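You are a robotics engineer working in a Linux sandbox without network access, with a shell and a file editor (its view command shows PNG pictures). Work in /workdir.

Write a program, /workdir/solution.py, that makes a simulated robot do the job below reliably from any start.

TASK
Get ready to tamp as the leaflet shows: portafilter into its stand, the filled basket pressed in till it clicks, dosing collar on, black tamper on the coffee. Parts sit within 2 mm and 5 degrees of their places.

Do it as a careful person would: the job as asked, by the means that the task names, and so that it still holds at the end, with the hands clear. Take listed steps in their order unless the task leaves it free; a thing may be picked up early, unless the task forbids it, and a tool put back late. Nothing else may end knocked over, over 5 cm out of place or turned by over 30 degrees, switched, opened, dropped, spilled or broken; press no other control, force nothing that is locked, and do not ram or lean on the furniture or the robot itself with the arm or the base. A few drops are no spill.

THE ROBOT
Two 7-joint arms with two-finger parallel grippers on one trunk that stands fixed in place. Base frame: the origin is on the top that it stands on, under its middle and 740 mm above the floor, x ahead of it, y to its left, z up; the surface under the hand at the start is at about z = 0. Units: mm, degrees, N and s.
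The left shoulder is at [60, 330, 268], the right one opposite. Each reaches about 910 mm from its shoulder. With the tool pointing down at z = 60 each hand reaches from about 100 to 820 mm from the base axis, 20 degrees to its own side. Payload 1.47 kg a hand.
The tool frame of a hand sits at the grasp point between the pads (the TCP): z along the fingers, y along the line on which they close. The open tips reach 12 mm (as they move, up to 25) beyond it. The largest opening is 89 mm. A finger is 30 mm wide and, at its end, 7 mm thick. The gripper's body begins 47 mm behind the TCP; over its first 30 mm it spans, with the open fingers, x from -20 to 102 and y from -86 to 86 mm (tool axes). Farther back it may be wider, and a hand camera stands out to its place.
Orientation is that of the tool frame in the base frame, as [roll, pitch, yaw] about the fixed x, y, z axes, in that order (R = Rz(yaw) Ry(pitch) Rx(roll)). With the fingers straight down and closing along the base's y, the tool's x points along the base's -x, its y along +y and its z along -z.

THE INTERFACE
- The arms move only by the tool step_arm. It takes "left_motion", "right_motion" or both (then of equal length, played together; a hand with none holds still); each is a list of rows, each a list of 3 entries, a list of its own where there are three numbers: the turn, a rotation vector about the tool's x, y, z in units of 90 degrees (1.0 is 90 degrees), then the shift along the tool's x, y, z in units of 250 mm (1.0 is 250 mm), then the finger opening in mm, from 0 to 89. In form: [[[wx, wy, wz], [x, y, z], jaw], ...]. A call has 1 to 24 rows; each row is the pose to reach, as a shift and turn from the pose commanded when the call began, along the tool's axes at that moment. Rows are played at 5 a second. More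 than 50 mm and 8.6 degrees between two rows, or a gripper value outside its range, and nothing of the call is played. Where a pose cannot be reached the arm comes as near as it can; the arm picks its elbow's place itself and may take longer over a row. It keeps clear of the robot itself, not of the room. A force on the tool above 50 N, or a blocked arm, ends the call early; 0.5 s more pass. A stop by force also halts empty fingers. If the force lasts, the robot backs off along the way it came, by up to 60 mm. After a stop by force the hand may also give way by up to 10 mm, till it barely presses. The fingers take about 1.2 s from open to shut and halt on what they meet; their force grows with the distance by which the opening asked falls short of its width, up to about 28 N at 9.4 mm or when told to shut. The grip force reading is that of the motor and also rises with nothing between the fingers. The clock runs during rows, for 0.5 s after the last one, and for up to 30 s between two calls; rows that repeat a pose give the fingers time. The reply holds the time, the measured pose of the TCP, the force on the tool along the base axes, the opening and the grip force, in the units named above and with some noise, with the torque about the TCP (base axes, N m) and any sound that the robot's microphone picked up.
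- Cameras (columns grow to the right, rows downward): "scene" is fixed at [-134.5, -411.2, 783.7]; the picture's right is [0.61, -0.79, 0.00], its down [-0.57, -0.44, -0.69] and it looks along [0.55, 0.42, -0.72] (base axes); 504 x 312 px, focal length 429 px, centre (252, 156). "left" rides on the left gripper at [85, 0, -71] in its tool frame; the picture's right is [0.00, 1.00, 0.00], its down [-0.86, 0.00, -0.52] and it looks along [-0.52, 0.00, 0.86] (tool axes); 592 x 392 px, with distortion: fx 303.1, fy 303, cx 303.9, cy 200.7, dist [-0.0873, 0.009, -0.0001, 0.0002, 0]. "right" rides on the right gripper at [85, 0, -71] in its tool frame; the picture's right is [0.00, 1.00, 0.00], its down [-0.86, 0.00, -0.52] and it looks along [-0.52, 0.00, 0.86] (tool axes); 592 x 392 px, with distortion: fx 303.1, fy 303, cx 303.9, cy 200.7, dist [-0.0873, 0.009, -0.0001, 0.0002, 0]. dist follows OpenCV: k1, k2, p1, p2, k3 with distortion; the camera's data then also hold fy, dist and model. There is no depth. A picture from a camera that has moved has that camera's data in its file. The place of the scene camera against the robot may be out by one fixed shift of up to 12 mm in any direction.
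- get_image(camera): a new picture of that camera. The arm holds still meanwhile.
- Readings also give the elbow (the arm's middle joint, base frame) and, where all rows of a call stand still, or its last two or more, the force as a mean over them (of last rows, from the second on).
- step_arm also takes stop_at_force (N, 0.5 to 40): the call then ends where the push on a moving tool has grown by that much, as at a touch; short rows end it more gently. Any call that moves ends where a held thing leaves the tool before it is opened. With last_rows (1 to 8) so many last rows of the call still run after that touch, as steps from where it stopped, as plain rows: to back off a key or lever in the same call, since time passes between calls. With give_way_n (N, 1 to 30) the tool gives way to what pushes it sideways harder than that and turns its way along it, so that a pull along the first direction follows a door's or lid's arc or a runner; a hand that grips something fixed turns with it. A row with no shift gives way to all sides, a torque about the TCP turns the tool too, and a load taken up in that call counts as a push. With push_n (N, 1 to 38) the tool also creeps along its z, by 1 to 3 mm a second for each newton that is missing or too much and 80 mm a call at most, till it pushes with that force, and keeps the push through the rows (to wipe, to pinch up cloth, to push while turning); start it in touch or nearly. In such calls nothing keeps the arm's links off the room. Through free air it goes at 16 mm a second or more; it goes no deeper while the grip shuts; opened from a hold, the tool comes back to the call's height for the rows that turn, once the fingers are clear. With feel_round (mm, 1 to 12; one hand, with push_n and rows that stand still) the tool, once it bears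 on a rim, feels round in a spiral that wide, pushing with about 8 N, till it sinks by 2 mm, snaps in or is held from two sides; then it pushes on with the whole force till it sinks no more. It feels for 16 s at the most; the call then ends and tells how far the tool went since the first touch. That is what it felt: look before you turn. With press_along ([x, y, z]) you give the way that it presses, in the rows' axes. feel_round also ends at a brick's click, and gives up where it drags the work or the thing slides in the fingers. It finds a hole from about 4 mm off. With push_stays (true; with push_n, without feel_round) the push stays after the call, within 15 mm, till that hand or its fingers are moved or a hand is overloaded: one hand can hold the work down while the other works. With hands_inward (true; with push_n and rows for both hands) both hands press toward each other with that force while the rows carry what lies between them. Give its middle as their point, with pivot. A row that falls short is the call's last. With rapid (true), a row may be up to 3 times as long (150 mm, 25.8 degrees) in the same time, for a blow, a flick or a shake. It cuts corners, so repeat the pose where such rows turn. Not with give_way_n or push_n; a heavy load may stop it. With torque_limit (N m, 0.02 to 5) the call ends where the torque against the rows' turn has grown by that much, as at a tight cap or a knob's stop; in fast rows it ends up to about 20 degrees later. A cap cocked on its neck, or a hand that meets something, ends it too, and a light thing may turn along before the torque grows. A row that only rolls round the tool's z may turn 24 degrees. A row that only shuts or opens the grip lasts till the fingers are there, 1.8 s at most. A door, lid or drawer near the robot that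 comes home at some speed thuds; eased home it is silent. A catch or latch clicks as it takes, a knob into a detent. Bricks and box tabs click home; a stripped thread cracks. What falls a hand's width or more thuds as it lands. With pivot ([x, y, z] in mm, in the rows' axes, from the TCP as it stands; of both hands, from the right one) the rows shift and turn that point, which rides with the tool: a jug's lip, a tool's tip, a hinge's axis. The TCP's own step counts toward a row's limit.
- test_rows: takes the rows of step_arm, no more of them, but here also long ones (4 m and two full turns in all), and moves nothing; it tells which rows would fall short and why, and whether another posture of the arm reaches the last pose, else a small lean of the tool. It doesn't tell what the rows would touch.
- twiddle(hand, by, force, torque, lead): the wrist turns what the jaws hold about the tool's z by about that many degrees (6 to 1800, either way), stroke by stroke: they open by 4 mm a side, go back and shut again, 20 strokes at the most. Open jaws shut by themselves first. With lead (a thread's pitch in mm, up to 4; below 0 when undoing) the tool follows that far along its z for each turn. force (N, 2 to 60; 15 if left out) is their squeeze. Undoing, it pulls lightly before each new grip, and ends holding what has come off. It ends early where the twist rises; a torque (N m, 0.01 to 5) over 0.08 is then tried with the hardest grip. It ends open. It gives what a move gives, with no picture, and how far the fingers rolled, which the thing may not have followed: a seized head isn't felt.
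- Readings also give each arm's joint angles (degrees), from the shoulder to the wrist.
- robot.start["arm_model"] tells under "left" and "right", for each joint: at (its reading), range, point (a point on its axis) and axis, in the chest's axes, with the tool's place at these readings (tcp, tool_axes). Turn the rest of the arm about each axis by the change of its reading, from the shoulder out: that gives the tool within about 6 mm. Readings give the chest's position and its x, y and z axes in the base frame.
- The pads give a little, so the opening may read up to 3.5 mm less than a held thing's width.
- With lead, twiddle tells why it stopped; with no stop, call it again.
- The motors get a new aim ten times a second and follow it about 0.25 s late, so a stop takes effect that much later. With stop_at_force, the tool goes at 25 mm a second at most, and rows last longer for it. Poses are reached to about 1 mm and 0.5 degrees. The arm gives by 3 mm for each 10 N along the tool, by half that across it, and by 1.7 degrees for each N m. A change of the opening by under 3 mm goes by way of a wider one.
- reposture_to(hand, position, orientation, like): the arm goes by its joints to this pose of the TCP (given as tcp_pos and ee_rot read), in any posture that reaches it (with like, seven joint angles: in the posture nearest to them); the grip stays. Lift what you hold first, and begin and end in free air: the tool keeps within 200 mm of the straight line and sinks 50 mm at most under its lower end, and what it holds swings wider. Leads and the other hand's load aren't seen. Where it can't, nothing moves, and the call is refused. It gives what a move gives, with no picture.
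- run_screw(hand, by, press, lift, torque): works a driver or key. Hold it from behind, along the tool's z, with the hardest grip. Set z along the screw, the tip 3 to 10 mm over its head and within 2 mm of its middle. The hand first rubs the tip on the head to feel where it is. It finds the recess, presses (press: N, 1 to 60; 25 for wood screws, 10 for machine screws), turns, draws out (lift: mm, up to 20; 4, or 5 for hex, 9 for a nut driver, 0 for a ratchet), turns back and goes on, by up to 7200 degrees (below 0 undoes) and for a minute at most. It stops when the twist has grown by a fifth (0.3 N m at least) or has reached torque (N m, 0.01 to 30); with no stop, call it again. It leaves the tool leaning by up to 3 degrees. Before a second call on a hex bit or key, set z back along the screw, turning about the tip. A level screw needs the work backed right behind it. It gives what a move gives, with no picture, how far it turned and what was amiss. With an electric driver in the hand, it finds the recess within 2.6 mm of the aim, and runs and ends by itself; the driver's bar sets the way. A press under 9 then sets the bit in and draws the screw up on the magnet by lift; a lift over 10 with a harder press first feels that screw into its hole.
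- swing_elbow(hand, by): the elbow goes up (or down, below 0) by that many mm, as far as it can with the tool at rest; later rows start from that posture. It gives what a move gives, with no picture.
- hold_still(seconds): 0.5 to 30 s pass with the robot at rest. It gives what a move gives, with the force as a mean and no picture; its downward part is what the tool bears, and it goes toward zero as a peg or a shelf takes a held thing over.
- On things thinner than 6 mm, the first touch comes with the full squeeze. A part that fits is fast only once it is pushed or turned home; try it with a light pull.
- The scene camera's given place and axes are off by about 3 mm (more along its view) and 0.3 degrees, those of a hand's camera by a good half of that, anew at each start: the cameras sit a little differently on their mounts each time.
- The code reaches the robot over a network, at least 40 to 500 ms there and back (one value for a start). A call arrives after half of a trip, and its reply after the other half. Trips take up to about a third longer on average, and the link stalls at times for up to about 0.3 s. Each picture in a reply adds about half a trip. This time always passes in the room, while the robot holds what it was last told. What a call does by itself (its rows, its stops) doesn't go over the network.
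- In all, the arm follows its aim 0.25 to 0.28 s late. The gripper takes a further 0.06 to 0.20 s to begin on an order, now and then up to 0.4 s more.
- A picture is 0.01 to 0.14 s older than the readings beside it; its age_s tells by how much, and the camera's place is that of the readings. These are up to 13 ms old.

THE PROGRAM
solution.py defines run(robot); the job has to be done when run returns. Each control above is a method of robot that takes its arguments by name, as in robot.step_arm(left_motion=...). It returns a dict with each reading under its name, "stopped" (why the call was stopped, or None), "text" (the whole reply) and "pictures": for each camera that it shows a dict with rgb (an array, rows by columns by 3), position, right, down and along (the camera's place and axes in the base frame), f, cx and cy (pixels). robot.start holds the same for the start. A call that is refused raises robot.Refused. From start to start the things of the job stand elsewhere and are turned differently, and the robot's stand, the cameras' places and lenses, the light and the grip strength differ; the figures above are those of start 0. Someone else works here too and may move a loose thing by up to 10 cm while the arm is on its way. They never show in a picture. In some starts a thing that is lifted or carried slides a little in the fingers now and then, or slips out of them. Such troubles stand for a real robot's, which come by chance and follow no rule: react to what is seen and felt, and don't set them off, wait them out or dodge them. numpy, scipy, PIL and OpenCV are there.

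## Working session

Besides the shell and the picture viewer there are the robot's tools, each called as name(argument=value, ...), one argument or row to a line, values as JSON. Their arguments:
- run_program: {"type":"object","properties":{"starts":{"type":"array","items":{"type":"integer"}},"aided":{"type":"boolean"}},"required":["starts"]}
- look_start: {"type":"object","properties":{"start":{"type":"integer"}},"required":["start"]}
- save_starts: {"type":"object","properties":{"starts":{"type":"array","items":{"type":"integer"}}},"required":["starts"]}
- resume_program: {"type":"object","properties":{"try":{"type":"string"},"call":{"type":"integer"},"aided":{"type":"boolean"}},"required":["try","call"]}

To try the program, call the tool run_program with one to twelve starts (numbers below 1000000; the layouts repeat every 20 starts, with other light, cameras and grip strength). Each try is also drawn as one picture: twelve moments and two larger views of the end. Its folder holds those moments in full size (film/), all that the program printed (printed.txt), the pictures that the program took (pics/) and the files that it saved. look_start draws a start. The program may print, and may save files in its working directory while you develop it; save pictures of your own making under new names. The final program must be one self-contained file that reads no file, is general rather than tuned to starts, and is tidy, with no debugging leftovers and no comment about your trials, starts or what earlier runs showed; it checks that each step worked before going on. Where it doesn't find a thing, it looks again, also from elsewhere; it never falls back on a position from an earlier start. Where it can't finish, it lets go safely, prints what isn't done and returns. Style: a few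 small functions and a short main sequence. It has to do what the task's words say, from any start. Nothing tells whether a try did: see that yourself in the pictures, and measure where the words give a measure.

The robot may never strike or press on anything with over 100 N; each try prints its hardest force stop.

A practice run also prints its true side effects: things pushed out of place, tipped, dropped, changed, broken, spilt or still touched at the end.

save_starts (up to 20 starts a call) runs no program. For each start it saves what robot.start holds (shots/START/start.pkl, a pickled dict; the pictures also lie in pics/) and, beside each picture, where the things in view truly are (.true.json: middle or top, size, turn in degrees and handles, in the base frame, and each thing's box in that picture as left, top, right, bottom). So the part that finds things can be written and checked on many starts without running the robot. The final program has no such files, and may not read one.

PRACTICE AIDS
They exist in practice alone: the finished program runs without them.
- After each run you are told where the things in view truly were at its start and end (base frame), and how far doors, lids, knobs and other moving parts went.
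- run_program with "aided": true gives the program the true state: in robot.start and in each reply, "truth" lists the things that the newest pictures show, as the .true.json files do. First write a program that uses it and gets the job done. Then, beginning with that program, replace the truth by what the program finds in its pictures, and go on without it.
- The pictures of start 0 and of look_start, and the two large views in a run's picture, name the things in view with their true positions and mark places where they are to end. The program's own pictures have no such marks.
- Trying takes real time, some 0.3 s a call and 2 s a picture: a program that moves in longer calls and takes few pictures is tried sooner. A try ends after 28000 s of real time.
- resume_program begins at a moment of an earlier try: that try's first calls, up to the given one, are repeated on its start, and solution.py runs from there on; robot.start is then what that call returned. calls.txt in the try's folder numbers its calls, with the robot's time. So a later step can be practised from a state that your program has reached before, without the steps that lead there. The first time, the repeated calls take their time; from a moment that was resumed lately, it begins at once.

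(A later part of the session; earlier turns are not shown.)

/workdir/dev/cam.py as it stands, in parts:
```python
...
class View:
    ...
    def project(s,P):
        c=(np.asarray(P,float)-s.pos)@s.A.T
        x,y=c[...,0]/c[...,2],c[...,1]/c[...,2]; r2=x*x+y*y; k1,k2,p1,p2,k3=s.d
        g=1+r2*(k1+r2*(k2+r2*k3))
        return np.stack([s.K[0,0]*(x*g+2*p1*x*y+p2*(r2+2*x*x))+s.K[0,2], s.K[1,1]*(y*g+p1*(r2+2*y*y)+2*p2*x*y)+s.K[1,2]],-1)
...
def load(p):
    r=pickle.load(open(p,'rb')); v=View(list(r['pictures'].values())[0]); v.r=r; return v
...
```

View /workdir/pics/a.png

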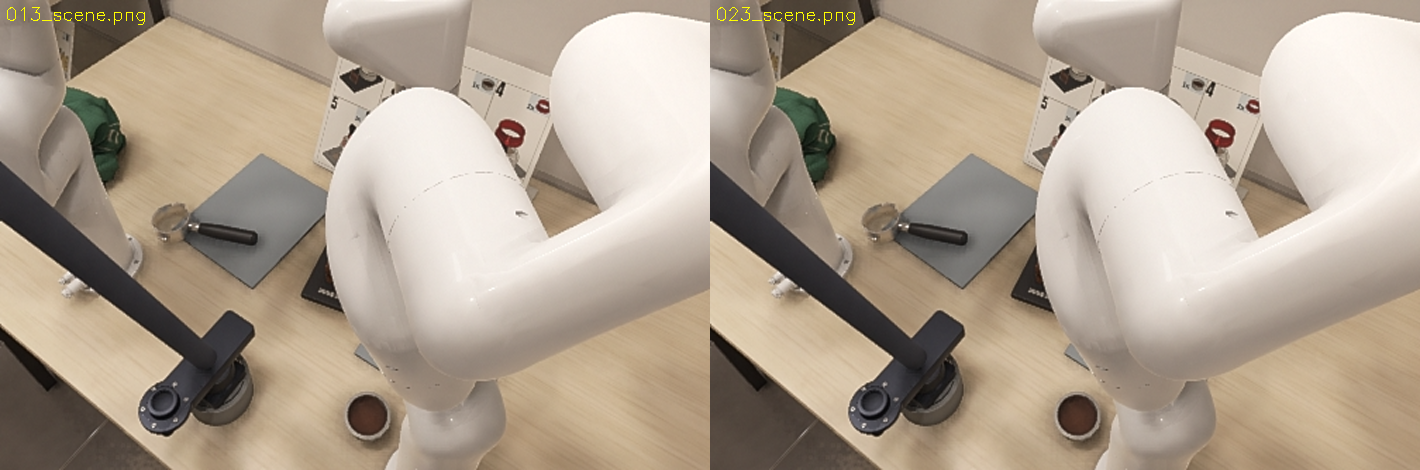

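```bash
cd /workdir; cat > dev/meas.py <<'E'
import sys; sys.path.insert(0,'dev')
from cam import *
from scipy.ndimage import map_coordinates, gaussian_filter
from scipy.optimize import least_squares
NOM=np.array([[0,1,0],[-.856,0,-.517],[-.517,0,.856]])
def prep(v):
    im=v.rgb.astype(float)
    gx=np.stack([gaussian_filter(im[...,c],.8,order=(0,1)) for c in range(3)],-1); gy=np.stack([gaussian_filter(im[...,c],.8,order=(1,0)) for c in range(3)],-1)
    v.T=np.stack([(gx*gx).sum(-1),(gx*gy).sum(-1),(gy*gy).sum(-1)]); v.Rt=v.A.T@NOM; v.pos0=v.pos.copy(); return v
def strength(v,uv,n):
    t=[map_coordinates(a,[uv[...,1],uv[...,0]],order=1) for a in v.T]
    return np.sqrt(np.maximum(t[0]*n[...,0]**2+2*t[1]*n[...,0]*n[...,1]+t[2]*n[...,1]**2,0))
def normals(v,P,T):
    uv=v.project(P); t=v.project(P+.1*T)-uv; t/=np.linalg.norm(t,axis=-1,keepdims=True); return uv,np.stack([-t[...,1],t[...,0]],-1)
def circle(c,r,z,a=np.radians(np.arange(0,360,4))):
    return np.c_[c[0]+r*np.cos(a),c[1]+r*np.sin(a),np.full(len(a),z)],np.c_[-np.sin(a),np.cos(a),0*a]
def edges(v,P,T,W):
    uv,n=normals(v,P,T); s=np.arange(-W,W+.01,.1)
    g=strength(v,uv[:,None]+s[:,None]*n[:,None],n[:,None]); k=g.argmax(1)
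    ok=(k>0)&(k<len(s)-1)&(g.max(1)>4)
    return uv+s[k,None]*n,n,ok
def adjust(views,model,x0,Ws=(5,4,3,2,2,1.5)):
    x=np.array(x0,float)
    for W in Ws:
        E=[edges(v,*model(x,v),W) for v in views]
        def f(x): return np.concatenate([((v.project(model(x,v)[0])-e)*n).sum(1)[ok] for v,(e,n,ok) in zip(views,E)]+[1e-2*(x-x0)])
        r=least_squares(f,x,loss='cauchy',f_scale=.5); x=r.x
    return x,np.median(np.abs(r.fun))
def V(run,n,off=(0,0,0)):
    import glob
    v=prep(load(glob.glob(f'runs/{run:03d}_*/{n}.pkl')[0])); v.pos=v.pos+v.Rt@np.array(off); return v
def rz(views,c,rs,zs,Rm=np.eye(3)):
    out=np.zeros((len(zs),len(rs)))
    for v in views:
        for i,z in enumerate(zs):
            a=np.radians(np.arange(0,360,4)); u=np.c_[np.cos(a),np.sin(a),0*a]
            P=(rs[:,None,None]*u+[0,0,z])@Rm.T+c; T=np.c_[-np.sin(a),np.cos(a),0*a]@Rm.T
            uv,n=normals(v,P,T[None]); g=strength(v,uv,n); out[i]+=(g/(g+8)).mean(1)
    return out/len(views)
E
python3 - <<'E'
import sys; sys.path.insert(0,'dev')
from meas import *
def cupmodel(x,v):
    v.pos=v.pos0+v.Rt@np.array([x[4],x[5],0])
    return circle(x[:2],x[2],x[3],np.radians(np.arange(-11-140,-11+140,3)))
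print(adjust([V(3,f'cup{y}') for y in (0,90,180)]+[V(2,'stand0'),V(2,'stand1'),V(2,'stand2'),V(2,'stand3')],cupmodel,[399.5,0,44,50,0,0]))
def pfmodel(x,v):
    v.pos=v.pos0+v.Rt@np.array([x[4],x[5],x[6]])
    a,b=circle(x[:2],x[2],66),circle(x[:2],x[3],66)
    return np.r_[a[0],b[0]],np.r_[a[1],b[1]]
print(adjust([V(4,f'cupR{y}') for y in (0,90,180)],pfmodel,[399.5,0,34.5,31,0,0,0],(3,3,2,2,1.5)))
def pfmodel(x,v):
    v.pos=v.pos0+v.Rt@np.array([x[4],x[5],x[6]])
    a,b=circle(x[:2],x[2],34),circle(x[:2],x[3],34)
    return np.r_[a[0],b[0]],np.r_[a[1],b[1]]
print(adjust([V(2,f'pf{y}') for y in range(4)]+[V(3,'pf'+y) for y in 'abc'],pfmodel,[389.5,288.5,34.5,31,1,-1,0],(4,3,3,2,2,1.5)))
E
```

```text
(array([ 4.00392012e+02,  6.82621674e-01,  4.38945946e+01,  5.27418342e+01,
        2.68587067e-01, -5.10832219e-01]), np.float64(0.2908570221457022))
(array([ 3.99480489e+02,  9.92813105e-01,  3.86066149e+01,  3.41263324e+01,
        1.17419489e+01,  8.60195499e-02, -1.59633730e+01]), np.float64(0.36581565780348424))
(array([ 3.90556035e+02,  2.88677633e+02,  3.42816337e+01,  3.21369929e+01,
       -7.06363673e-02, -4.48344996e-01,  1.11438281e+00]), np.float64(0.2970182930272641))
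```

```bash
cd /workdir; python3 - <<'E'
import sys; sys.path.insert(0,'dev')
from meas import *
def pfmodel(x,v):
    v.pos=v.pos0+v.Rt@np.array([x[4],x[5],0])
    a,b=circle(x[:2],x[2],x[6]),circle(x[:2],x[3],x[6])
    return np.r_[a[0],b[0]],np.r_[a[1],b[1]]
x,e=adjust([V(4,f'cupR{y}') for y in (0,90,180)],pfmodel,[400,0,34.5,31,1.5,-1.5,66],(3,2,2,1.5)); print(x.round(2),e)
oR=(x[4],x[5],0); oL=(.27,-.5,0)
def ring(r1,r2,z):
    def m(x,v):
        a,b=circle(x[:2],x[2],x[4]),circle(x[:2],x[3],x[4]); return np.r_[a[0],b[0]],np.r_[a[1],b[1]]
    return m
vb=[V(2,'basket0',oR),V(2,'basket1',oR),V(2,'empty0',oR),V(4,'ba',oR),V(4,'bb',oR),V(4,'bc',oR)]
xb,e=adjust(vb,ring(0,0,0),[260,-238,34,29.3,32],(4,3,2,1.5)); print('basket',xb.round(2),e)
vc=[V(2,'collar0',oR),V(2,'collar1',oR),V(6,'ca',oR),V(6,'cb',oR),V(2,'stand1',oL),V(2,'stand0',oL),V(2,'stand3',oL)]
xc,e=adjust(vc,ring(0,0,0),[426.5,-137,36,33.5,36],(3,2,2,1.5)); print('collar',xc.round(2),e)
vs=[V(3,f'cup{y}',oL) for y in (0,90,180)]+[V(2,f'stand{i}',oL) for i in range(4)]
vp=[V(2,f'pf{y}',oL) for y in range(4)]+[V(3,'pf'+y,oL) for y in 'abc']
rs=np.arange(20,48,.2); tiles=[]
for name,vv,c,zs in [('cup',vs,[400.4,.7,0],np.arange(58,8,-.2)),('pf',vp,[390.4,288.7,8],np.arange(40,-10,-.2)),('basket',vb,[*xb[:2],8],np.arange(40,-10,-.2)),('collar',vc,[*xc[:2],8],np.arange(40,-10,-.2))]:
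    o=rz(vv,np.array(c),rs,zs); o=(o-o.min())/(o.max()-o.min())
    im=cv2.applyColorMap(cv2.resize((o**1.5*255).astype(np.uint8),None,fx=3,fy=3,interpolation=cv2.INTER_CUBIC),cv2.COLORMAP_INFERNO)
    for r in range(20,48,4): cv2.putText(im,str(r),(int((r-20)*15)-6,745),0,.4,(255,255,255)); cv2.line(im,(int((r-20)*15),720),(int((r-20)*15),732),(255,255,255))
    for z in zs[::20]: cv2.putText(im,'%.0f'%z,(2,int((zs[0]-z)*15)+5),0,.4,(255,255,255))
    from scipy.ndimage import maximum_filter
    pk=np.argwhere((o==maximum_filter(o,7))&(o>.4)); print(name,sorted([(round(float(o[i,j]),2),round(float(rs[j]),1),round(float(zs[i]),1)) for i,j in pk],reverse=True)[:10])
    tiles.append(im)
cv2.imwrite('pics/a.png',np.hstack(tiles))
E
```

```text
[ 3.9925e+02 -3.0000e-02  2.3870e+01  2.1180e+01 -3.2640e+01 -9.0000e-01
  1.2093e+02] 0.37676696815178934
basket [ 260.72 -237.56   33.77   30.44   31.45] 0.3963470487650902
collar [ 427.35 -137.08   36.6    33.59   36.31] 0.2557169025342485
cup [(1.0, 36.2, 50.0), (0.97, 43.8, 52.8), (0.81, 38.4, 53.0), (0.8, 44.2, 39.8), (0.74, 45.4, 44.4), (0.66, 34.4, 58.0), (0.65, 41.2, 30.4), (0.65, 38.4, 33.6), (0.65, 35.2, 41.6), (0.62, 41.0, 43.4)]
pf [(1.0, 32.0, 27.2), (0.94, 35.0, 25.2), (0.94, 34.4, 26.6), (0.9, 31.4, 24.8), (0.84, 35.2, 21.0), (0.84, 33.4, 21.2), (0.63, 32.4, -3.0), (0.63, 31.8, -1.4), (0.62, 30.2, 12.4), (0.61, 32.4, 2.0)]
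basket [(1.0, 20.0, -8.6), (0.94, 20.0, 2.0), (0.92, 20.0, 3.6), (0.88, 20.0, -0.8), (0.84, 20.4, 17.8), (0.84, 20.0, 13.8), (0.83, 20.0, 12.6), (0.82, 46.0, 37.2), (0.82, 25.2, 32.4), (0.82, 20.0, 16.2)]
collar [(1.0, 35.0, 30.2), (0.99, 36.6, 28.4), (0.68, 37.0, -2.4), (0.56, 23.0, 39.0), (0.52, 47.6, 18.2), (0.52, 24.2, 13.2), (0.5, 45.4, 19.6), (0.49, 25.8, 11.0), (0.48, 20.6, 13.8), (0.47, 29.4, 7.4)]
```

View /workdir/pics/a.png

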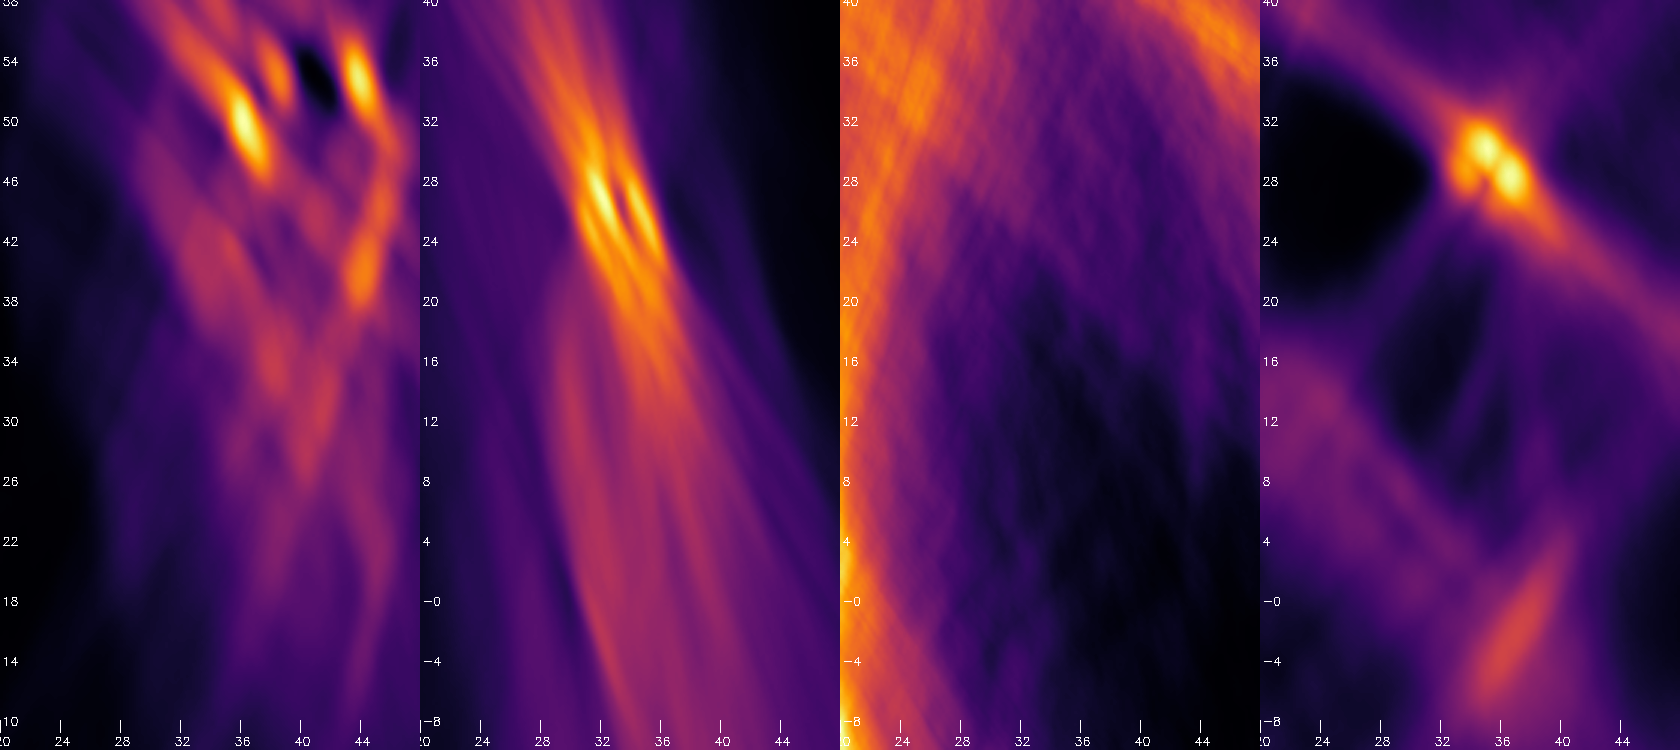

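```bash
cd /workdir; python3 - <<'E'
import sys; sys.path.insert(0,'dev')
from meas import *
views=[]
for i in range(20):
    s=pickle.load(open(f'shots/{i}/start.pkl','rb'))
    for side in ('left','right'):
        v=prep(View(s['pictures'][side])); R=Rot.from_euler('xyz',s[side+'_ee_rot'],degrees=True).as_matrix()
        v.pos=R.T@(v.pos-s[side+'_tcp_pos']); v.A=v.A@R; v.pos0=v.pos.copy(); views.append(v)
def seg(a,b,n):
    a,b=np.array(a,float),np.array(b,float); return a+np.linspace(0,1,n)[:,None]*(b-a),np.tile((b-a)/np.linalg.norm(b-a),(n,1))
def fingers(g):
    xf,xb,yi,yo,z1,z2=g; L=[]
    for s in (-1,1):
        L+=[seg([xf,s*46,z1],[xf,s*50,z1],5),seg([11,s*yi,z2],[-11,s*yi,z2],12),seg([xb,s*yi,8],[xb,s*yi,-18],12),seg([xf,s*yo,9],[xf,s*yo,0],10)]
    return np.concatenate([l[0] for l in L]),np.concatenate([l[1] for l in L])
g=np.array([15,-15,44.4,51.4,12.4,12.4]); offs=np.zeros((40,3))
for it in range(4):
    for k,v in enumerate(views):
        def m(x,v): v.pos=v.pos0+x; return fingers(g)
        offs[k],e=adjust([v],m,offs[k],(14,8,4,2) if it==0 else (3,2))
    mean=offs.mean(0); print('mean',mean.round(2),'sd',offs.std(0).round(2),e)
    offs-=mean
    for k,v in enumerate(views): v.pos=v.pos0+offs[k]
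    g,e=adjust(views,lambda x,v:fingers(np.r_[15,x]),g[1:],(5,3,2)); g=np.r_[15,g]; print(g.round(2),e)
true=np.array([v.pos0 for v in views])+offs; given=np.array([v.pos0 for v in views])
print(offs[:8].round(2)); print('true mean',true.mean(0).round(2),true.std(0).round(2),'given',given.mean(0).round(2),given.std(0).round(2))
v=views[1]; im=cv2.resize(v.rgb[230:,40:240,::-1],None,fx=5,fy=5,interpolation=cv2.INTER_CUBIC); im=(255*(im/255.)**.6).astype(np.uint8)
for u in v.project(fingers(g)[0]): cv2.circle(im,(int((u[0]-40+.5)*5),int((u[1]-230+.5)*5)),2,(0,0,255),-1)
cv2.imwrite('pics/a.png',im)
E
```

```text
mean [-0.84  0.09  2.01] sd [1.49 1.08 1.43] 0.3630368000945502
[ 15.   -14.71  44.61  52.1   10.6   10.89] 0.29962924424439363
mean [ 0.01  0.1  -0.02] sd [1.49 1.09 1.43] 0.20493042171066694
[ 15.   -14.62  44.58  52.09  10.59  10.87] 0.2973934902493738
mean [0.  0.1 0. ] sd [1.49 1.08 1.44] 0.20468528620198662
[ 15.   -14.5   44.52  52.09  10.59  10.77] 0.29639664082509454
mean [0.   0.11 0.  ] sd [1.49 1.08 1.44] 0.20842919353700126
[ 15.   -14.24  44.4   52.09  10.59  10.56] 0.29734672938455825
[[ 0.23 -1.7   1.02]
 [ 1.37 -0.71  1.84]
 [ 0.96  1.31 -2.1 ]
 [ 3.19  0.23 -5.26]
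 [-1.   -0.51  0.49]
 [-2.37  0.58  1.19]
 [ 0.09  0.05 -0.48]
 [ 0.07 -0.61  2.32]]
true mean [ 8.513e+01  8.000e-02 -7.070e+01] [1.17 0.87 1.48] given [ 8.513e+01  8.000e-02 -7.070e+01] [0.76 0.78 0.32]
```

View /workdir/pics/a.png

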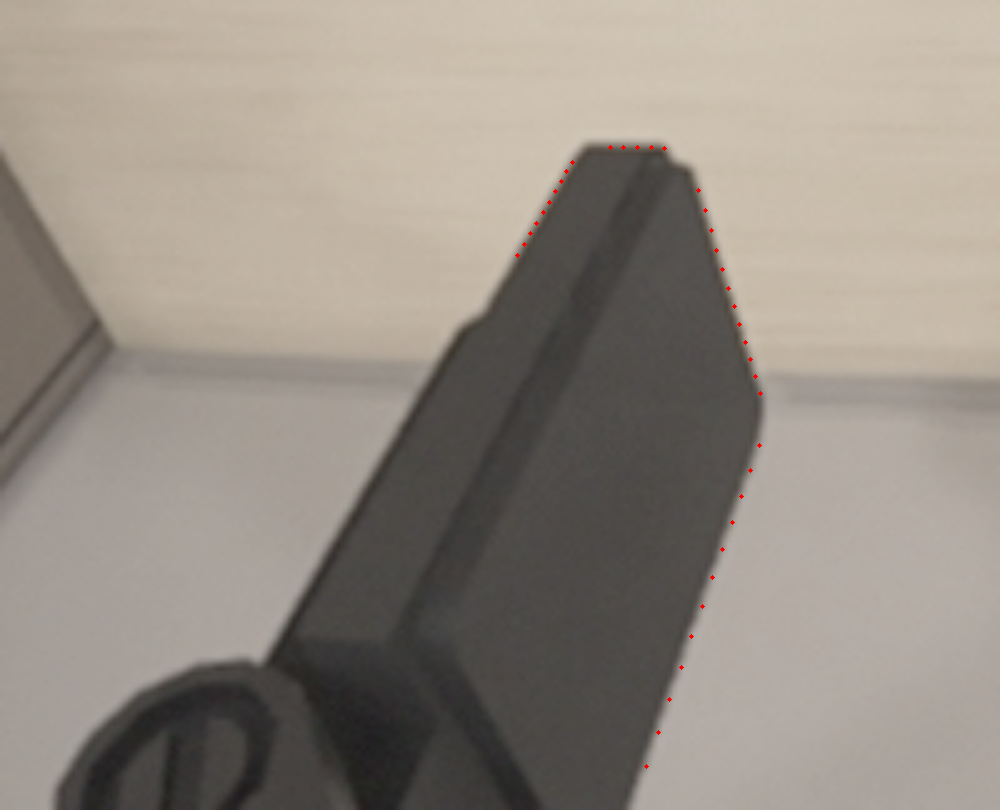

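```bash
cd /workdir; cat >> dev/meas.py <<'E'
oL,oR=(0.23,-1.7,1.02),(1.37,-.71,1.84)
def rings(L):
    def m(x,v):
        c=[circle(x[:2],r,z,*a) for r,z,*a in L]; return np.concatenate([k[0] for k in c]),np.concatenate([k[1] for k in c])
    return m
E
python3 - <<'E'
import sys; sys.path.insert(0,'dev')
from meas import *
arc=np.radians(np.arange(-11-140,-11+140,3))
for off in [(0,0,0),oL]:
  print('L',[adjust([V(r,n,off)],rings([(43.8,52.8,arc),(36.2,50,arc)]),[400,0],(3,2,1.5))[0].round(1).tolist() for r,n in [(3,'cup0'),(3,'cup90'),(3,'cup180'),(2,'stand1'),(2,'stand3')]])
for off in [(0,0,0),oR]:
  print('R',[adjust([V(r,n,off)],rings([(34.4,66),(32,66.6)]),[400,0],(3,2,1.5))[0].round(1).tolist() for r,n in [(4,'cupR0'),(4,'cupR90'),(4,'cupR180')]])
def ring(x,v):
    a,b=circle(x[:2],x[2],x[4]),circle(x[:2],x[3],x[4]); return np.r_[a[0],b[0]],np.r_[a[1],b[1]]
vb=[V(2,'basket0',oR),V(2,'basket1',oR),V(2,'empty0',oR),V(4,'ba',oR),V(4,'bb',oR),V(4,'bc',oR)]
xb,e=adjust(vb,ring,[260,-238,34,29.3,32],(4,3,2,1.5)); print('basket',xb.round(2),e)
vc=[V(2,'collar0',oR),V(2,'collar1',oR),V(6,'ca',oR),V(6,'cb',oR),V(2,'stand1',oL),V(2,'stand0',oL),V(2,'stand3',oL)]
xc,e=adjust(vc,ring,[426.5,-137,36,33.5,36],(3,2,2,1.5)); print('collar',xc.round(2),e)
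vs=[V(3,f'cup{y}',oL) for y in (0,90,180)]+[V(2,f'stand{i}',oL) for i in range(4)]
xs,e=adjust(vs,lambda x,v:circle(x[:2],x[2],x[3],arc),[400,0,44,52.5],(3,2,1.5)); print('cup',xs.round(2),e)
vp=[V(2,f'pf{y}',oL) for y in range(4)]+[V(3,'pf'+y,oL) for y in 'abc']
xp,e=adjust(vp,ring,[390,288.5,34.4,32,34],(3,2,2,1.5)); print('pf',xp.round(2),e)
rs=np.arange(20,48,.2); tiles=[]
for name,vv,c,zs in [('cup',vs,[*xs[:2],0],np.arange(58,8,-.2)),('pf',vp,[*xp[:2],8],np.arange(40,-10,-.2)),('basket',vb,[*xb[:2],8],np.arange(40,-10,-.2)),('collar',vc,[*xc[:2],8],np.arange(40,-10,-.2))]:
    o=rz(vv,np.array(c),rs,zs); o=(o-o.min())/(o.max()-o.min())
    from scipy.ndimage import maximum_filter
    pk=np.argwhere((o==maximum_filter(o,7))&(o>.3)); print(name,sorted([(round(float(o[i,j]),2),round(float(rs[j]),1),round(float(zs[i]),1)) for i,j in pk],reverse=True)[:9])
def crop(v,box,k=4):
    im=cv2.resize(v.rgb[box[1]:box[3],box[0]:box[2],::-1],None,fx=k,fy=k,interpolation=cv2.INTER_CUBIC); return (255*(im/255.)**.7).astype(np.uint8)
cv2.imwrite('pics/a.png',np.hstack([crop(V(6,'cb'),(195,150,415,370),3),crop(V(4,'bc'),(195,150,415,370),3),crop(V(6,'td'),(240,115,400,275),4.125)]))
E
```

```text
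L [[400.6, 1.5], [399.7, 1.1], [400.2, 0.0], [400.7, 1.0], [400.6, 0.7]]
L [[399.5, -0.2], [401.2, 0.4], [400.9, 1.8], [399.8, -0.6], [398.4, 1.0]]
R [[399.9, 0.8], [400.8, 0.1], [398.4, 0.3]]
R [[399.7, -0.0], [400.3, 2.1], [399.0, 1.3]]
basket [ 259.56 -237.51   34.44   29.22   31.72] 0.39861554841050295
collar [ 425.72 -136.57   36.43   33.35   35.75] 0.37759820560866714
cup [400.01  -0.44  43.81  52.3 ] 0.3568500618331892
pf [390.39 288.79  33.59  32.02  33.13] 0.5752141816246388
cup [(1.0, 36.4, 49.0), (0.84, 44.0, 52.0), (0.84, 43.6, 52.8), (0.78, 44.0, 39.0), (0.74, 34.6, 56.0), (0.73, 45.4, 43.8), (0.73, 38.2, 52.4), (0.68, 38.4, 32.6), (0.67, 34.0, 39.6)]
pf [(1.0, 33.0, 26.8), (1.0, 31.8, 25.0), (0.81, 29.6, 32.0), (0.64, 32.6, -1.2), (0.63, 34.2, 5.2), (0.63, 33.0, 0.6), (0.63, 33.0, -2.2), (0.63, 32.2, 0.2), (0.62, 33.2, 10.0)]
basket [(1.0, 29.2, 23.6), (0.72, 34.4, 23.6), (0.55, 34.2, 19.8), (0.47, 31.6, 18.6), (0.44, 31.4, 9.8), (0.43, 31.8, 12.0), (0.4, 33.0, 6.2), (0.39, 32.4, 29.8)]
collar [(1.0, 36.4, 28.2), (0.87, 33.4, 29.6), (0.65, 29.2, 7.6), (0.6, 38.4, 0.6), (0.5, 26.4, 11.2), (0.49, 40.4, 14.0), (0.49, 38.2, 8.2), (0.46, 27.0, 4.4), (0.43, 35.6, 20.6)]
```

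View /workdir/pics/a.png

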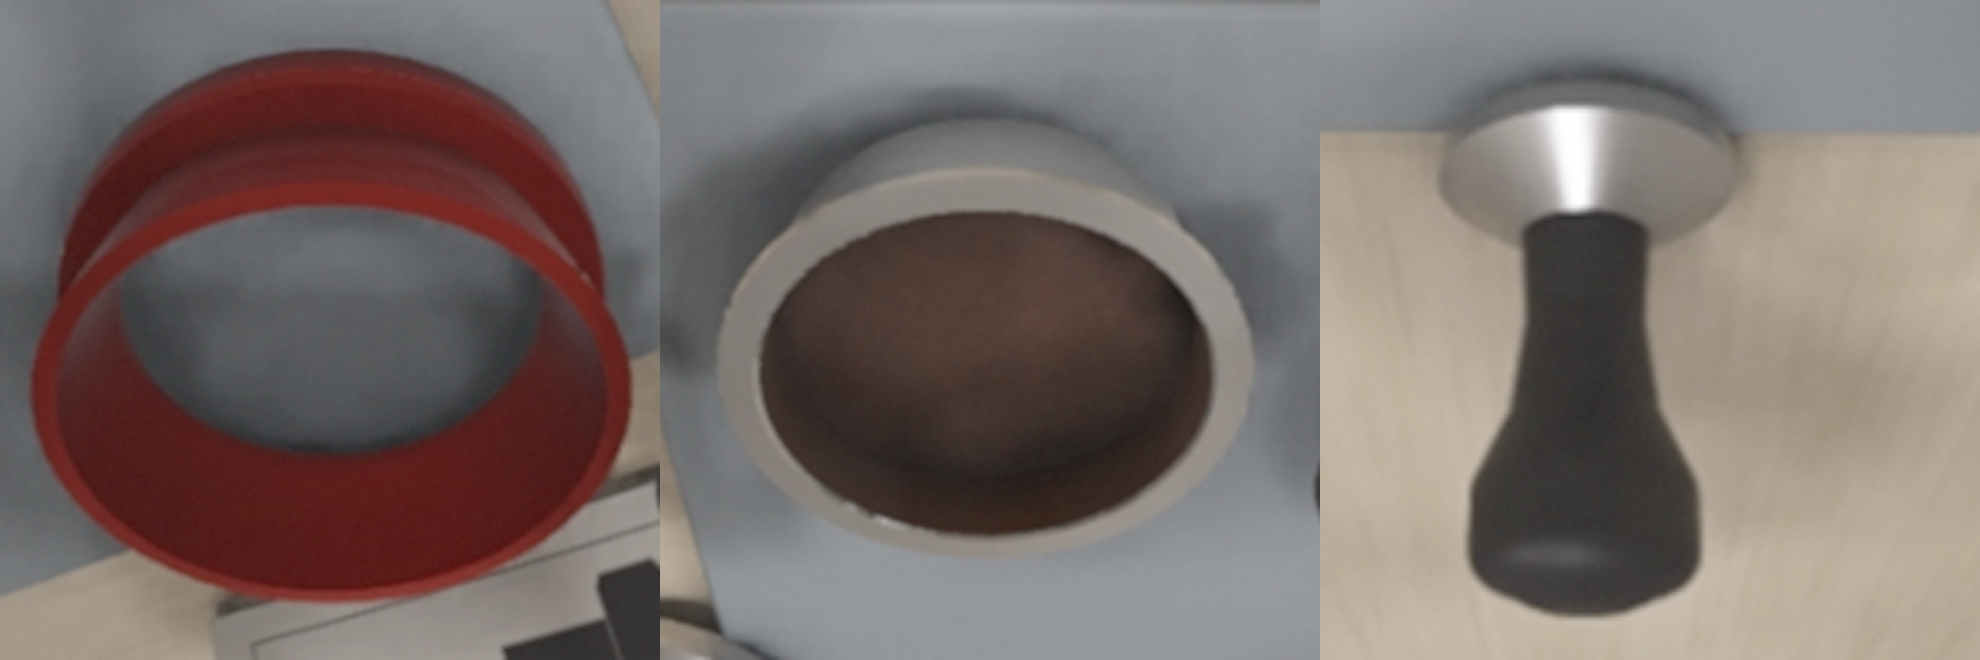

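```bash
cd /workdir; cat >> dev/meas.py <<'E'
def seg(a,b,n):
    a,b=np.array(a,float),np.array(b,float); return a+np.linspace(0,1,n)[:,None]*(b-a),np.tile((b-a)/np.linalg.norm(b-a),(n,1))
def cat(L): return np.concatenate([l[0] for l in L]),np.concatenate([l[1] for l in L])
def fingers(g=(15,-14.24,44.4,52.09,10.59,10.56)):
    xf,xb,yi,yo,z1,z2=g; L=[]
    for s in (-1,1):
        L+=[seg([xf,s*47.5,z1],[xf,s*51,z1],5),seg([11,s*yi,z2],[-11,s*yi,z2],12),seg([xb,s*yi,8],[xb,s*yi,-18],12),seg([xf,s*yo,9],[xf,s*yo,0],10)]
    return cat(L)
def mount(v,x):
    if not hasattr(v,'A0'): v.A0=v.A.copy()
    v.pos=v.pos0+v.Rt@x[:3]; v.A=Rot.from_rotvec(x[3:6],degrees=True).as_matrix()@v.A0
E
python3 - <<'E'
import sys; sys.path.insert(0,'dev')
from meas import *
np.set_printoptions(suppress=True,precision=2)
arc=np.radians(np.arange(-11-140,-11+140,3))
vs=[V(3,f'cup{y}') for y in (0,90,180)]+[V(2,f'stand{i}') for i in range(4)]+[V(2,'leaf0')][:0]
s=pickle.load(open('shots/0/start.pkl','rb')); side='left'
v=prep(View(s['pictures'][side])); R=Rot.from_euler('xyz',s[side+'_ee_rot'],degrees=True).as_matrix()
v.pos=R.T@(v.pos-s[side+'_tcp_pos']); v.A=v.A@R; v.pos0=v.pos.copy(); v.Rt=np.eye(3); vf=v
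vs.append(prep(View(s['pictures'][side])))
for w in vs[:3]:
    a=w.r['arm']; print(a['R'].T@(w.pos-a['p']),(w.A@a['R']).round(4).tolist())
def m(x,v):
    mount(v,x)
    if v is vf: return fingers()
    c=x[6:8]; Rz=Rot.from_euler('z',x[12],degrees=True).as_matrix()
    L=[circle(c,x[8],x[9],arc),circle(c,x[10],x[11],arc)]
    for sg in (-1,1):
        P,T=seg([-140,sg*x[13],x[14]],[-55,sg*x[13],x[14]],20); L.append((P@Rz.T+[*c,0],T@Rz.T))
    P,T=seg([x[15],-45,x[14]],[x[15],45,x[14]],20); L.append((P@Rz.T+[*c,0],T@Rz.T))
    return cat(L)
x0=[0,0,0,0,0,0,400,0,43.8,52.5,36.2,49.7,-11,54,13,-149]
print(adjust(vs,m,x0,(4,3,2,1.5,1.5)))
x0[:3]=oL
print(adjust(vs+[vf]*3,m,x0,(4,3,2,1.5,1.5)))
E
```

```text
[ 84.02   0.92 -70.25] [[0.0022, 1.0, 0.0007], [-0.8556, 0.0022, -0.5176], [-0.5176, 0.0005, 0.8556]]
[ 84.25  -0.21 -70.71] [[-0.0003, 1.0, -0.0016], [-0.8554, -0.0011, -0.518], [-0.518, 0.0012, 0.8554]]
[ 85.72  -0.22 -71.25] [[-0.0004, 1.0, 0.0002], [-0.856, -0.0003, -0.5169], [-0.5169, -0.0004, 0.856]]
(array([  -0.56,    0.18,    1.21,   -0.09,    0.19,   -0.12,  400.29,
          0.7 ,   43.65,   52.19,   35.86,   49.59,  -11.24,   54.88,
         11.61, -150.19]), np.float64(0.2892279538682228))
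(array([  -0.16,   -2.5 ,    0.58,   -0.28,   -0.5 ,   -0.13,  400.32,
          0.66,   43.99,   50.92,   36.15,   48.31,  -11.16,   55.65,
          9.79, -151.07]), np.float64(0.32227289342262544))
```

```bash
cd /workdir; python3 - <<'E'
import sys,glob,os; sys.path.insert(0,'dev')
from meas import *
np.set_printoptions(suppress=True,precision=2)
for run in (3,4,5,6):
    for f in sorted(glob.glob(f'runs/{run:03d}*/*.pkl'),key=os.path.getmtime):
        v=load(f); a=v.r['arm']
        dR=Rot.from_matrix((v.A@a['R'])@NOM.T).as_rotvec(degrees=True)
        print(f[5:8],os.path.basename(f)[:-4].ljust(9),a['side'][0],a['p'],'yaw',round(np.degrees(np.arctan2(-a['R'][1,0],-a['R'][0,0]))),'base',v.pos-a['p']-a['R']@[85,0,-70.7],'tool',a['R'].T@(v.pos-a['p'])-[85,0,-70.7],dR)
E
```

```text
003 jaw89     r [ 351.  -449.6   35.5] yaw 0 base [-0.58  0.61 -0.35] tool [0.58 0.6  0.35] [-0.03 -0.06  0.08]
003 jaw68     r [ 350.3 -450.    35.5] yaw 0 base [-0.92  1.05 -0.55] tool [0.92 1.06 0.55] [-0.05 -0.06  0.1 ]
003 jaw58     r [ 348.9 -449.9   35.4] yaw 0 base [-0.4   1.35 -0.59] tool [0.39 1.34 0.6 ] [-0.01 -0.1   0.05]
003 jaw35     r [ 350.4 -449.5   35.9] yaw 0 base [-0.6   1.05 -0.3 ] tool [0.6  1.05 0.3 ] [-0.1  -0.04  0.07]
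003 jaw20     r [ 350.4 -451.3   34.2] yaw 0 base [-0.61  1.5  -0.2 ] tool [0.61 1.5  0.2 ] [ 0.02 -0.1   0.09]
003 jaw0      r [ 350.5 -450.    34.6] yaw 0 base [-0.35  1.15 -0.2 ] tool [0.34 1.15 0.2 ] [-0.06 -0.07  0.04]
003 cup0      l [378.5  -0.5 150.4] yaw 0 base [ 0.98  0.92 -0.45] tool [-0.98  0.92  0.45] [ 0.04 -0.03  0.13]
003 cup90     l [401.8 -18.7 150.2] yaw 90 base [0.2  0.75 0.  ] tool [-0.75 -0.21 -0.01] [ 0.07 -0.07 -0.06]
003 cup180    l [416.6   0.8 149.3] yaw -180 base [0.72 0.22 0.55] tool [ 0.72 -0.22 -0.55] [-0.01  0.02 -0.02]
003 pfa       l [317.9 277.3 152.1] yaw -171 base [ 1.24 -0.02  0.3 ] tool [ 1.22  0.21 -0.3 ] [ 0.06 -0.09  0.06]
003 pfb       l [318.3 275.8  79.3] yaw -171 base [0.62 0.55 0.4 ] tool [ 0.7  -0.45 -0.4 ] [-0.02 -0.04  0.08]
003 pfc       l [318.4 276.5  36.2] yaw -171 base [0.65 0.37 0.15] tool [ 0.69 -0.26 -0.15] [ 0.09 -0.02  0.1 ]
003 pfd       l [318.3 276.5  36.4] yaw -171 base [0.85 0.37 0.05] tool [ 0.89 -0.23 -0.05] [ 0.07 -0.03  0.1 ]
003 pfe       l [319.8 278.6 107.6] yaw -171 base [0.25 0.07 0.85] tool [ 0.25 -0.03 -0.85] [ 0.03 -0.03  0.08]
003 pff       l [327.9  13.5 100.6] yaw 169 base [1.18 0.48 0.2 ] tool [ 1.07 -0.69 -0.2 ] [ 0.08 -0.01  0.06]
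003 pfg       l [329.7  13.5  84.6] yaw 169 base [ 0.66  0.6  -0.05] tool [ 0.53 -0.71  0.04] [0.09 0.   0.09]
003 pfh       l [328.8  14.1  68.5] yaw 169 base [0.52 0.11 0.2 ] tool [ 0.49 -0.21 -0.2 ] [0.03 0.   0.11]
003 pfi       l [328.8  13.9  68.5] yaw 169 base [ 0.64  0.19 -0.05] tool [ 0.59 -0.31  0.05] [0.13 0.01 0.09]
003 pfj       l [328.1  14.7 149.1] yaw 169 base [1.27 0.43 0.35] tool [ 1.16 -0.67 -0.35] [ 0.09 -0.09  0.17]
004 cupR0     r [380.1   0.1 164.6] yaw 0 base [-0.52  0.23  0.05] tool [ 0.52  0.23 -0.05] [-0.04 -0.35 -0.04]
004 cupR90    r [401.2  18.5 168. ] yaw -90 base [-0.05  0.82 -0.35] tool [ 0.82 -0.05  0.35] [-0.07  0.1  -0.02]
004 cupR180   r [416.6   0.6 165.7] yaw 180 base [-0.33  0.89 -0.34] tool [-0.33 -0.89  0.35] [ 0.05 -0.12  0.22]
004 ba        r [ 259.9 -239.1  119.9] yaw 0 base [-0.62  1.59 -0.05] tool [0.62 1.6  0.05] [0.02 0.   0.04]
004 bb        r [ 260.  -237.5   57.8] yaw 0 base [-0.42  1.05 -0.15] tool [0.42 1.05 0.15] [ 0.1  -0.15 -0.01]
004 bc        r [ 259.8 -237.8   46.8] yaw 0 base [-0.6   0.82 -0.4 ] tool [0.6  0.82 0.4 ] [-0.01 -0.11  0.1 ]
004 bd        r [ 259.8 -238.1   47. ] yaw 0 base [-0.48  1.02 -0.35] tool [0.48 1.02 0.35] [-0.09 -0.13  0.1 ]
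004 be        r [ 260.3 -238.1  124.8] yaw 0 base [-0.22  1.38  0.25] tool [ 0.22  1.38 -0.25] [-0.12 -0.09  0.12]
004 bf        r [366.8 -53.1 125.7] yaw 0 base [-0.58  1.02 -0.25] tool [0.58 1.02 0.25] [-0.06 -0.07  0.12]
005 bd        r [ 259.9 -237.3   43.8] yaw -90 base [-0.63  1.09 -0.69] tool [ 1.09 -0.64  0.69] [-0.01 -0.03  0.1 ]
005 be        r [ 263.6 -238.6  126.9] yaw -90 base [-0.47  1.65 -0.4 ] tool [ 1.66 -0.47  0.4 ] [-0.01 -0.04  0.06]
005 bf        r [400.5  -0.3 110.1] yaw -90 base [-1.36  1.95 -0.39] tool [ 1.94 -1.36  0.41] [ 0.04 -0.11  0.15]
005 bg        r [399.7  -0.7  85. ] yaw -90 base [-0.5   1.45 -0.5 ] tool [ 1.45 -0.51  0.5 ] [-0.04 -0.01  0.13]
005 bh        r [398.9  -0.8  84.9] yaw -90 base [-0.5   1.05 -0.3 ] tool [ 1.05 -0.5   0.3 ] [-0.06 -0.01  0.13]
005 bi        r [400.5  -0.4 109.6] yaw -90 base [-0.48  1.45 -0.5 ] tool [ 1.46 -0.48  0.5 ] [0.02 0.01 0.1 ]
005 bj        r [400.9   2.8  88.4] yaw -90 base [-0.75  1.37 -0.34] tool [ 1.37 -0.75  0.35] [-0.01 -0.04  0.08]
005 bk        r [400.7   0.6 104.4] yaw -90 base [-2.9 -0.6 -4.4] tool [-0.61 -2.93  4.38] [0.38 0.39 0.36]
006 basket_in r [395.7  -2.7 155.5] yaw -90 base [0.28 1.21 1.2 ] tool [ 1.2   0.27 -1.2 ] [-0.04 -0.02  0.07]
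006 ca        r [ 425.9 -137.1  149.8] yaw -30 base [-0.23  1.11 -0.1 ] tool [0.75 0.85 0.1 ] [-0.09  0.05  0.02]
006 cb        r [ 426.9 -137.8   44.3] yaw -30 base [-1.06  0.77 -0.7 ] tool [1.31 0.13 0.7 ] [-0.08 -0.06  0.06]
006 cc        r [ 426.7 -137.9   44.5] yaw -30 base [-0.76  0.97 -0.5 ] tool [1.15 0.46 0.5 ] [-0.07 -0.08  0.06]
006 cd        r [ 424.6 -135.9  123.7] yaw -30 base [-0.36  1.17 -0.3 ] tool [0.9  0.83 0.3 ] [-0.07 -0.08  0.05]
006 ce        r [400.   -0.2 110.3] yaw -30 base [-0.84  0.96 -0.1 ] tool [1.2  0.41 0.1 ] [-0.01 -0.07  0.09]
006 cf        r [399.9  -0.8  97.4] yaw -30 base [-0.74  1.06 -0.5 ] tool [1.17 0.55 0.5 ] [-0.04 -0.09  0.08]
006 cg        r [400.3  -0.3  97.1] yaw -30 base [-0.51  1.12 -0.1 ] tool [1.  0.7 0.1] [ 0.   -0.1   0.09]
006 ch        r [400.1  -1.7 166.3] yaw -30 base [-0.24  1.16 -0.4 ] tool [0.79 0.88 0.4 ] [-0.1  -0.03  0.1 ]
006 ta        r [ 384.6 -313.   199.2] yaw 0 base [-0.38  1.25 -0.45] tool [0.38 1.25 0.45] [-0.05 -0.05  0.08]
006 tb        r [ 420.9 -313.3  174.9] yaw 0 base [-0.59  1.53 -0.95] tool [0.01 1.53 1.12] [-0.09  0.01  0.11]
006 tc        r [ 384.9 -279.2  174.6] yaw -90 base [-0.98  1.25 -0.  ] tool [ 1.26 -0.97 -0.  ] [-0.07 -0.06  0.14]
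006 td        r [ 385.2 -229.1  148.4] yaw -90 base [-0.6   0.73 -0.14] tool [ 0.72 -0.6  -0.18] [-0.08 -0.04  0.15]
006 te        r [ 450.4 -313.4  161.5] yaw 180 base [-0.32  2.08 -0.37] tool [-0.23 -2.08  0.44] [-0.02 -0.26  0.29]
```

```bash
cd /workdir; cat >> dev/meas.py <<'E'
def W(run,n):
    v=V(run,n)
    left=(v.r['arm']['side']=='left') if 'arm' in v.r else ('left' in v.r['pictures'])
    b,o=((.7,.35,.1),(-.3,-.9,.9)) if left else ((-.55,1.1,-.35),(1.8,.2,2.1))
    v.pos=v.pos-b+v.Rt@np.array(o); v.pos0=v.pos.copy(); return v
def silh(prof,cam):
    P,T=[],[]
    rho,ph=np.hypot(*cam[:2]),np.arctan2(cam[1],cam[0])
    for (r0,z0),(r1,z1) in zip(prof[:-1],prof[1:]):
        for t in (.2,.5,.8):
            r,z=r0+t*(r1-r0),z0+t*(z1-z0); c=np.clip((r+(r1-r0)/(z1-z0)*(cam[2]-z))/rho,-1,1)
            for s in (-1,1):
                a=ph+s*np.arccos(c); P.append([r*np.cos(a),r*np.sin(a),z]); d=np.array([(r1-r0)*np.cos(a),(r1-r0)*np.sin(a),z1-z0]); T.append(d/np.linalg.norm(d))
    return np.array(P),np.array(T)
def show(views,model,name,size=300,cols=5):
    tiles=[]
    for v in views:
        uv=v.project(model(v)[0]); c=(uv.min(0)+uv.max(0))/2; h=(uv.max(0)-uv.min(0)).max()*.56; k=size/2/h
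        M=np.array([[k,0,size/2-k*c[0]],[0,k,size/2-k*c[1]]]); im=cv2.warpAffine(v.rgb[...,::-1],M,(size,size),flags=cv2.INTER_CUBIC); im=(255*(im/255.)**.7).astype(np.uint8)
        for u in uv: cv2.circle(im,tuple(np.round((M[:,:2]@u+M[:,2])*16).astype(int)),14,(0,255,0),-1,cv2.LINE_AA,4)
        tiles.append(im)
    while len(tiles)%cols: tiles.append(tiles[0]*0)
    cv2.imwrite(name,np.vstack([np.hstack(tiles[i:i+cols]) for i in range(0,len(tiles),cols)]))
E
python3 - <<'E'
import sys; sys.path.insert(0,'dev')
from meas import *
np.set_printoptions(suppress=True,precision=2)
arc=np.radians(np.arange(-11-140,-11+140,3))
print('L',[adjust([W(r,n)],rings([(43.8,52,arc),(36.2,49.3,arc)]),[400,0],(3,2,1.5))[0].round(1).tolist() for r,n in [(3,'cup0'),(3,'cup90'),(3,'cup180'),(2,'stand1'),(2,'stand3')]])
print('R',[adjust([W(r,n)],rings([(34.4,66),(32,66)]),[400,0],(3,2,1.5))[0].round(1).tolist() for r,n in [(4,'cupR0'),(4,'cupR90'),(4,'cupR180')]])
vt=[W(2,'tamper0'),W(2,'tamper1'),W(6,'ta'),W(6,'tc'),W(6,'td'),W(6,'te'),W(6,'cd'),W(6,'ca')]
zs=[19,40,55,68,73,82]
def tm(x,v):
    R=Rot.from_rotvec([x[3],x[4],0],degrees=True).as_matrix(); cam=(v.pos-x[:3])@R
    ph=np.arctan2(cam[1],cam[0]); near=ph+np.radians(np.arange(-110,111,8))
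    P,T=cat([silh(list(zip(x[5:11],zs)),cam),circle([0,0],x[11],x[12],near),circle([0,0],x[13],x[14],near[7:-7]),circle([0,0],x[15],x[16],near[::2]+np.pi)])
    return P@R.T+x[:3],T@R.T
x0=[385,-303.5,6,13,0, 12,11,12,17,18,18, 28.5,6, 11.5,17, 16,86]
x,e=adjust(vt,tm,x0,(8,6,4,3,2,2)); print(x,e)
show(vt,lambda v:tm(x,v),'pics/a.png',380,4)
E
```

```text
L [[400.0, 0.2], [399.9, 1.0], [399.3, 0.6], [399.8, -0.2], [399.0, -0.1]]
R [[400.1, -0.3], [401.6, 1.3], [399.9, -0.6]]
[ 384.89 -302.98    3.06   12.41   -0.01   12.04   11.43   13.78   19.87
   20.2    20.16   28.83    8.34   12.57   19.65   19.     84.52] 0.28132241166549593
```

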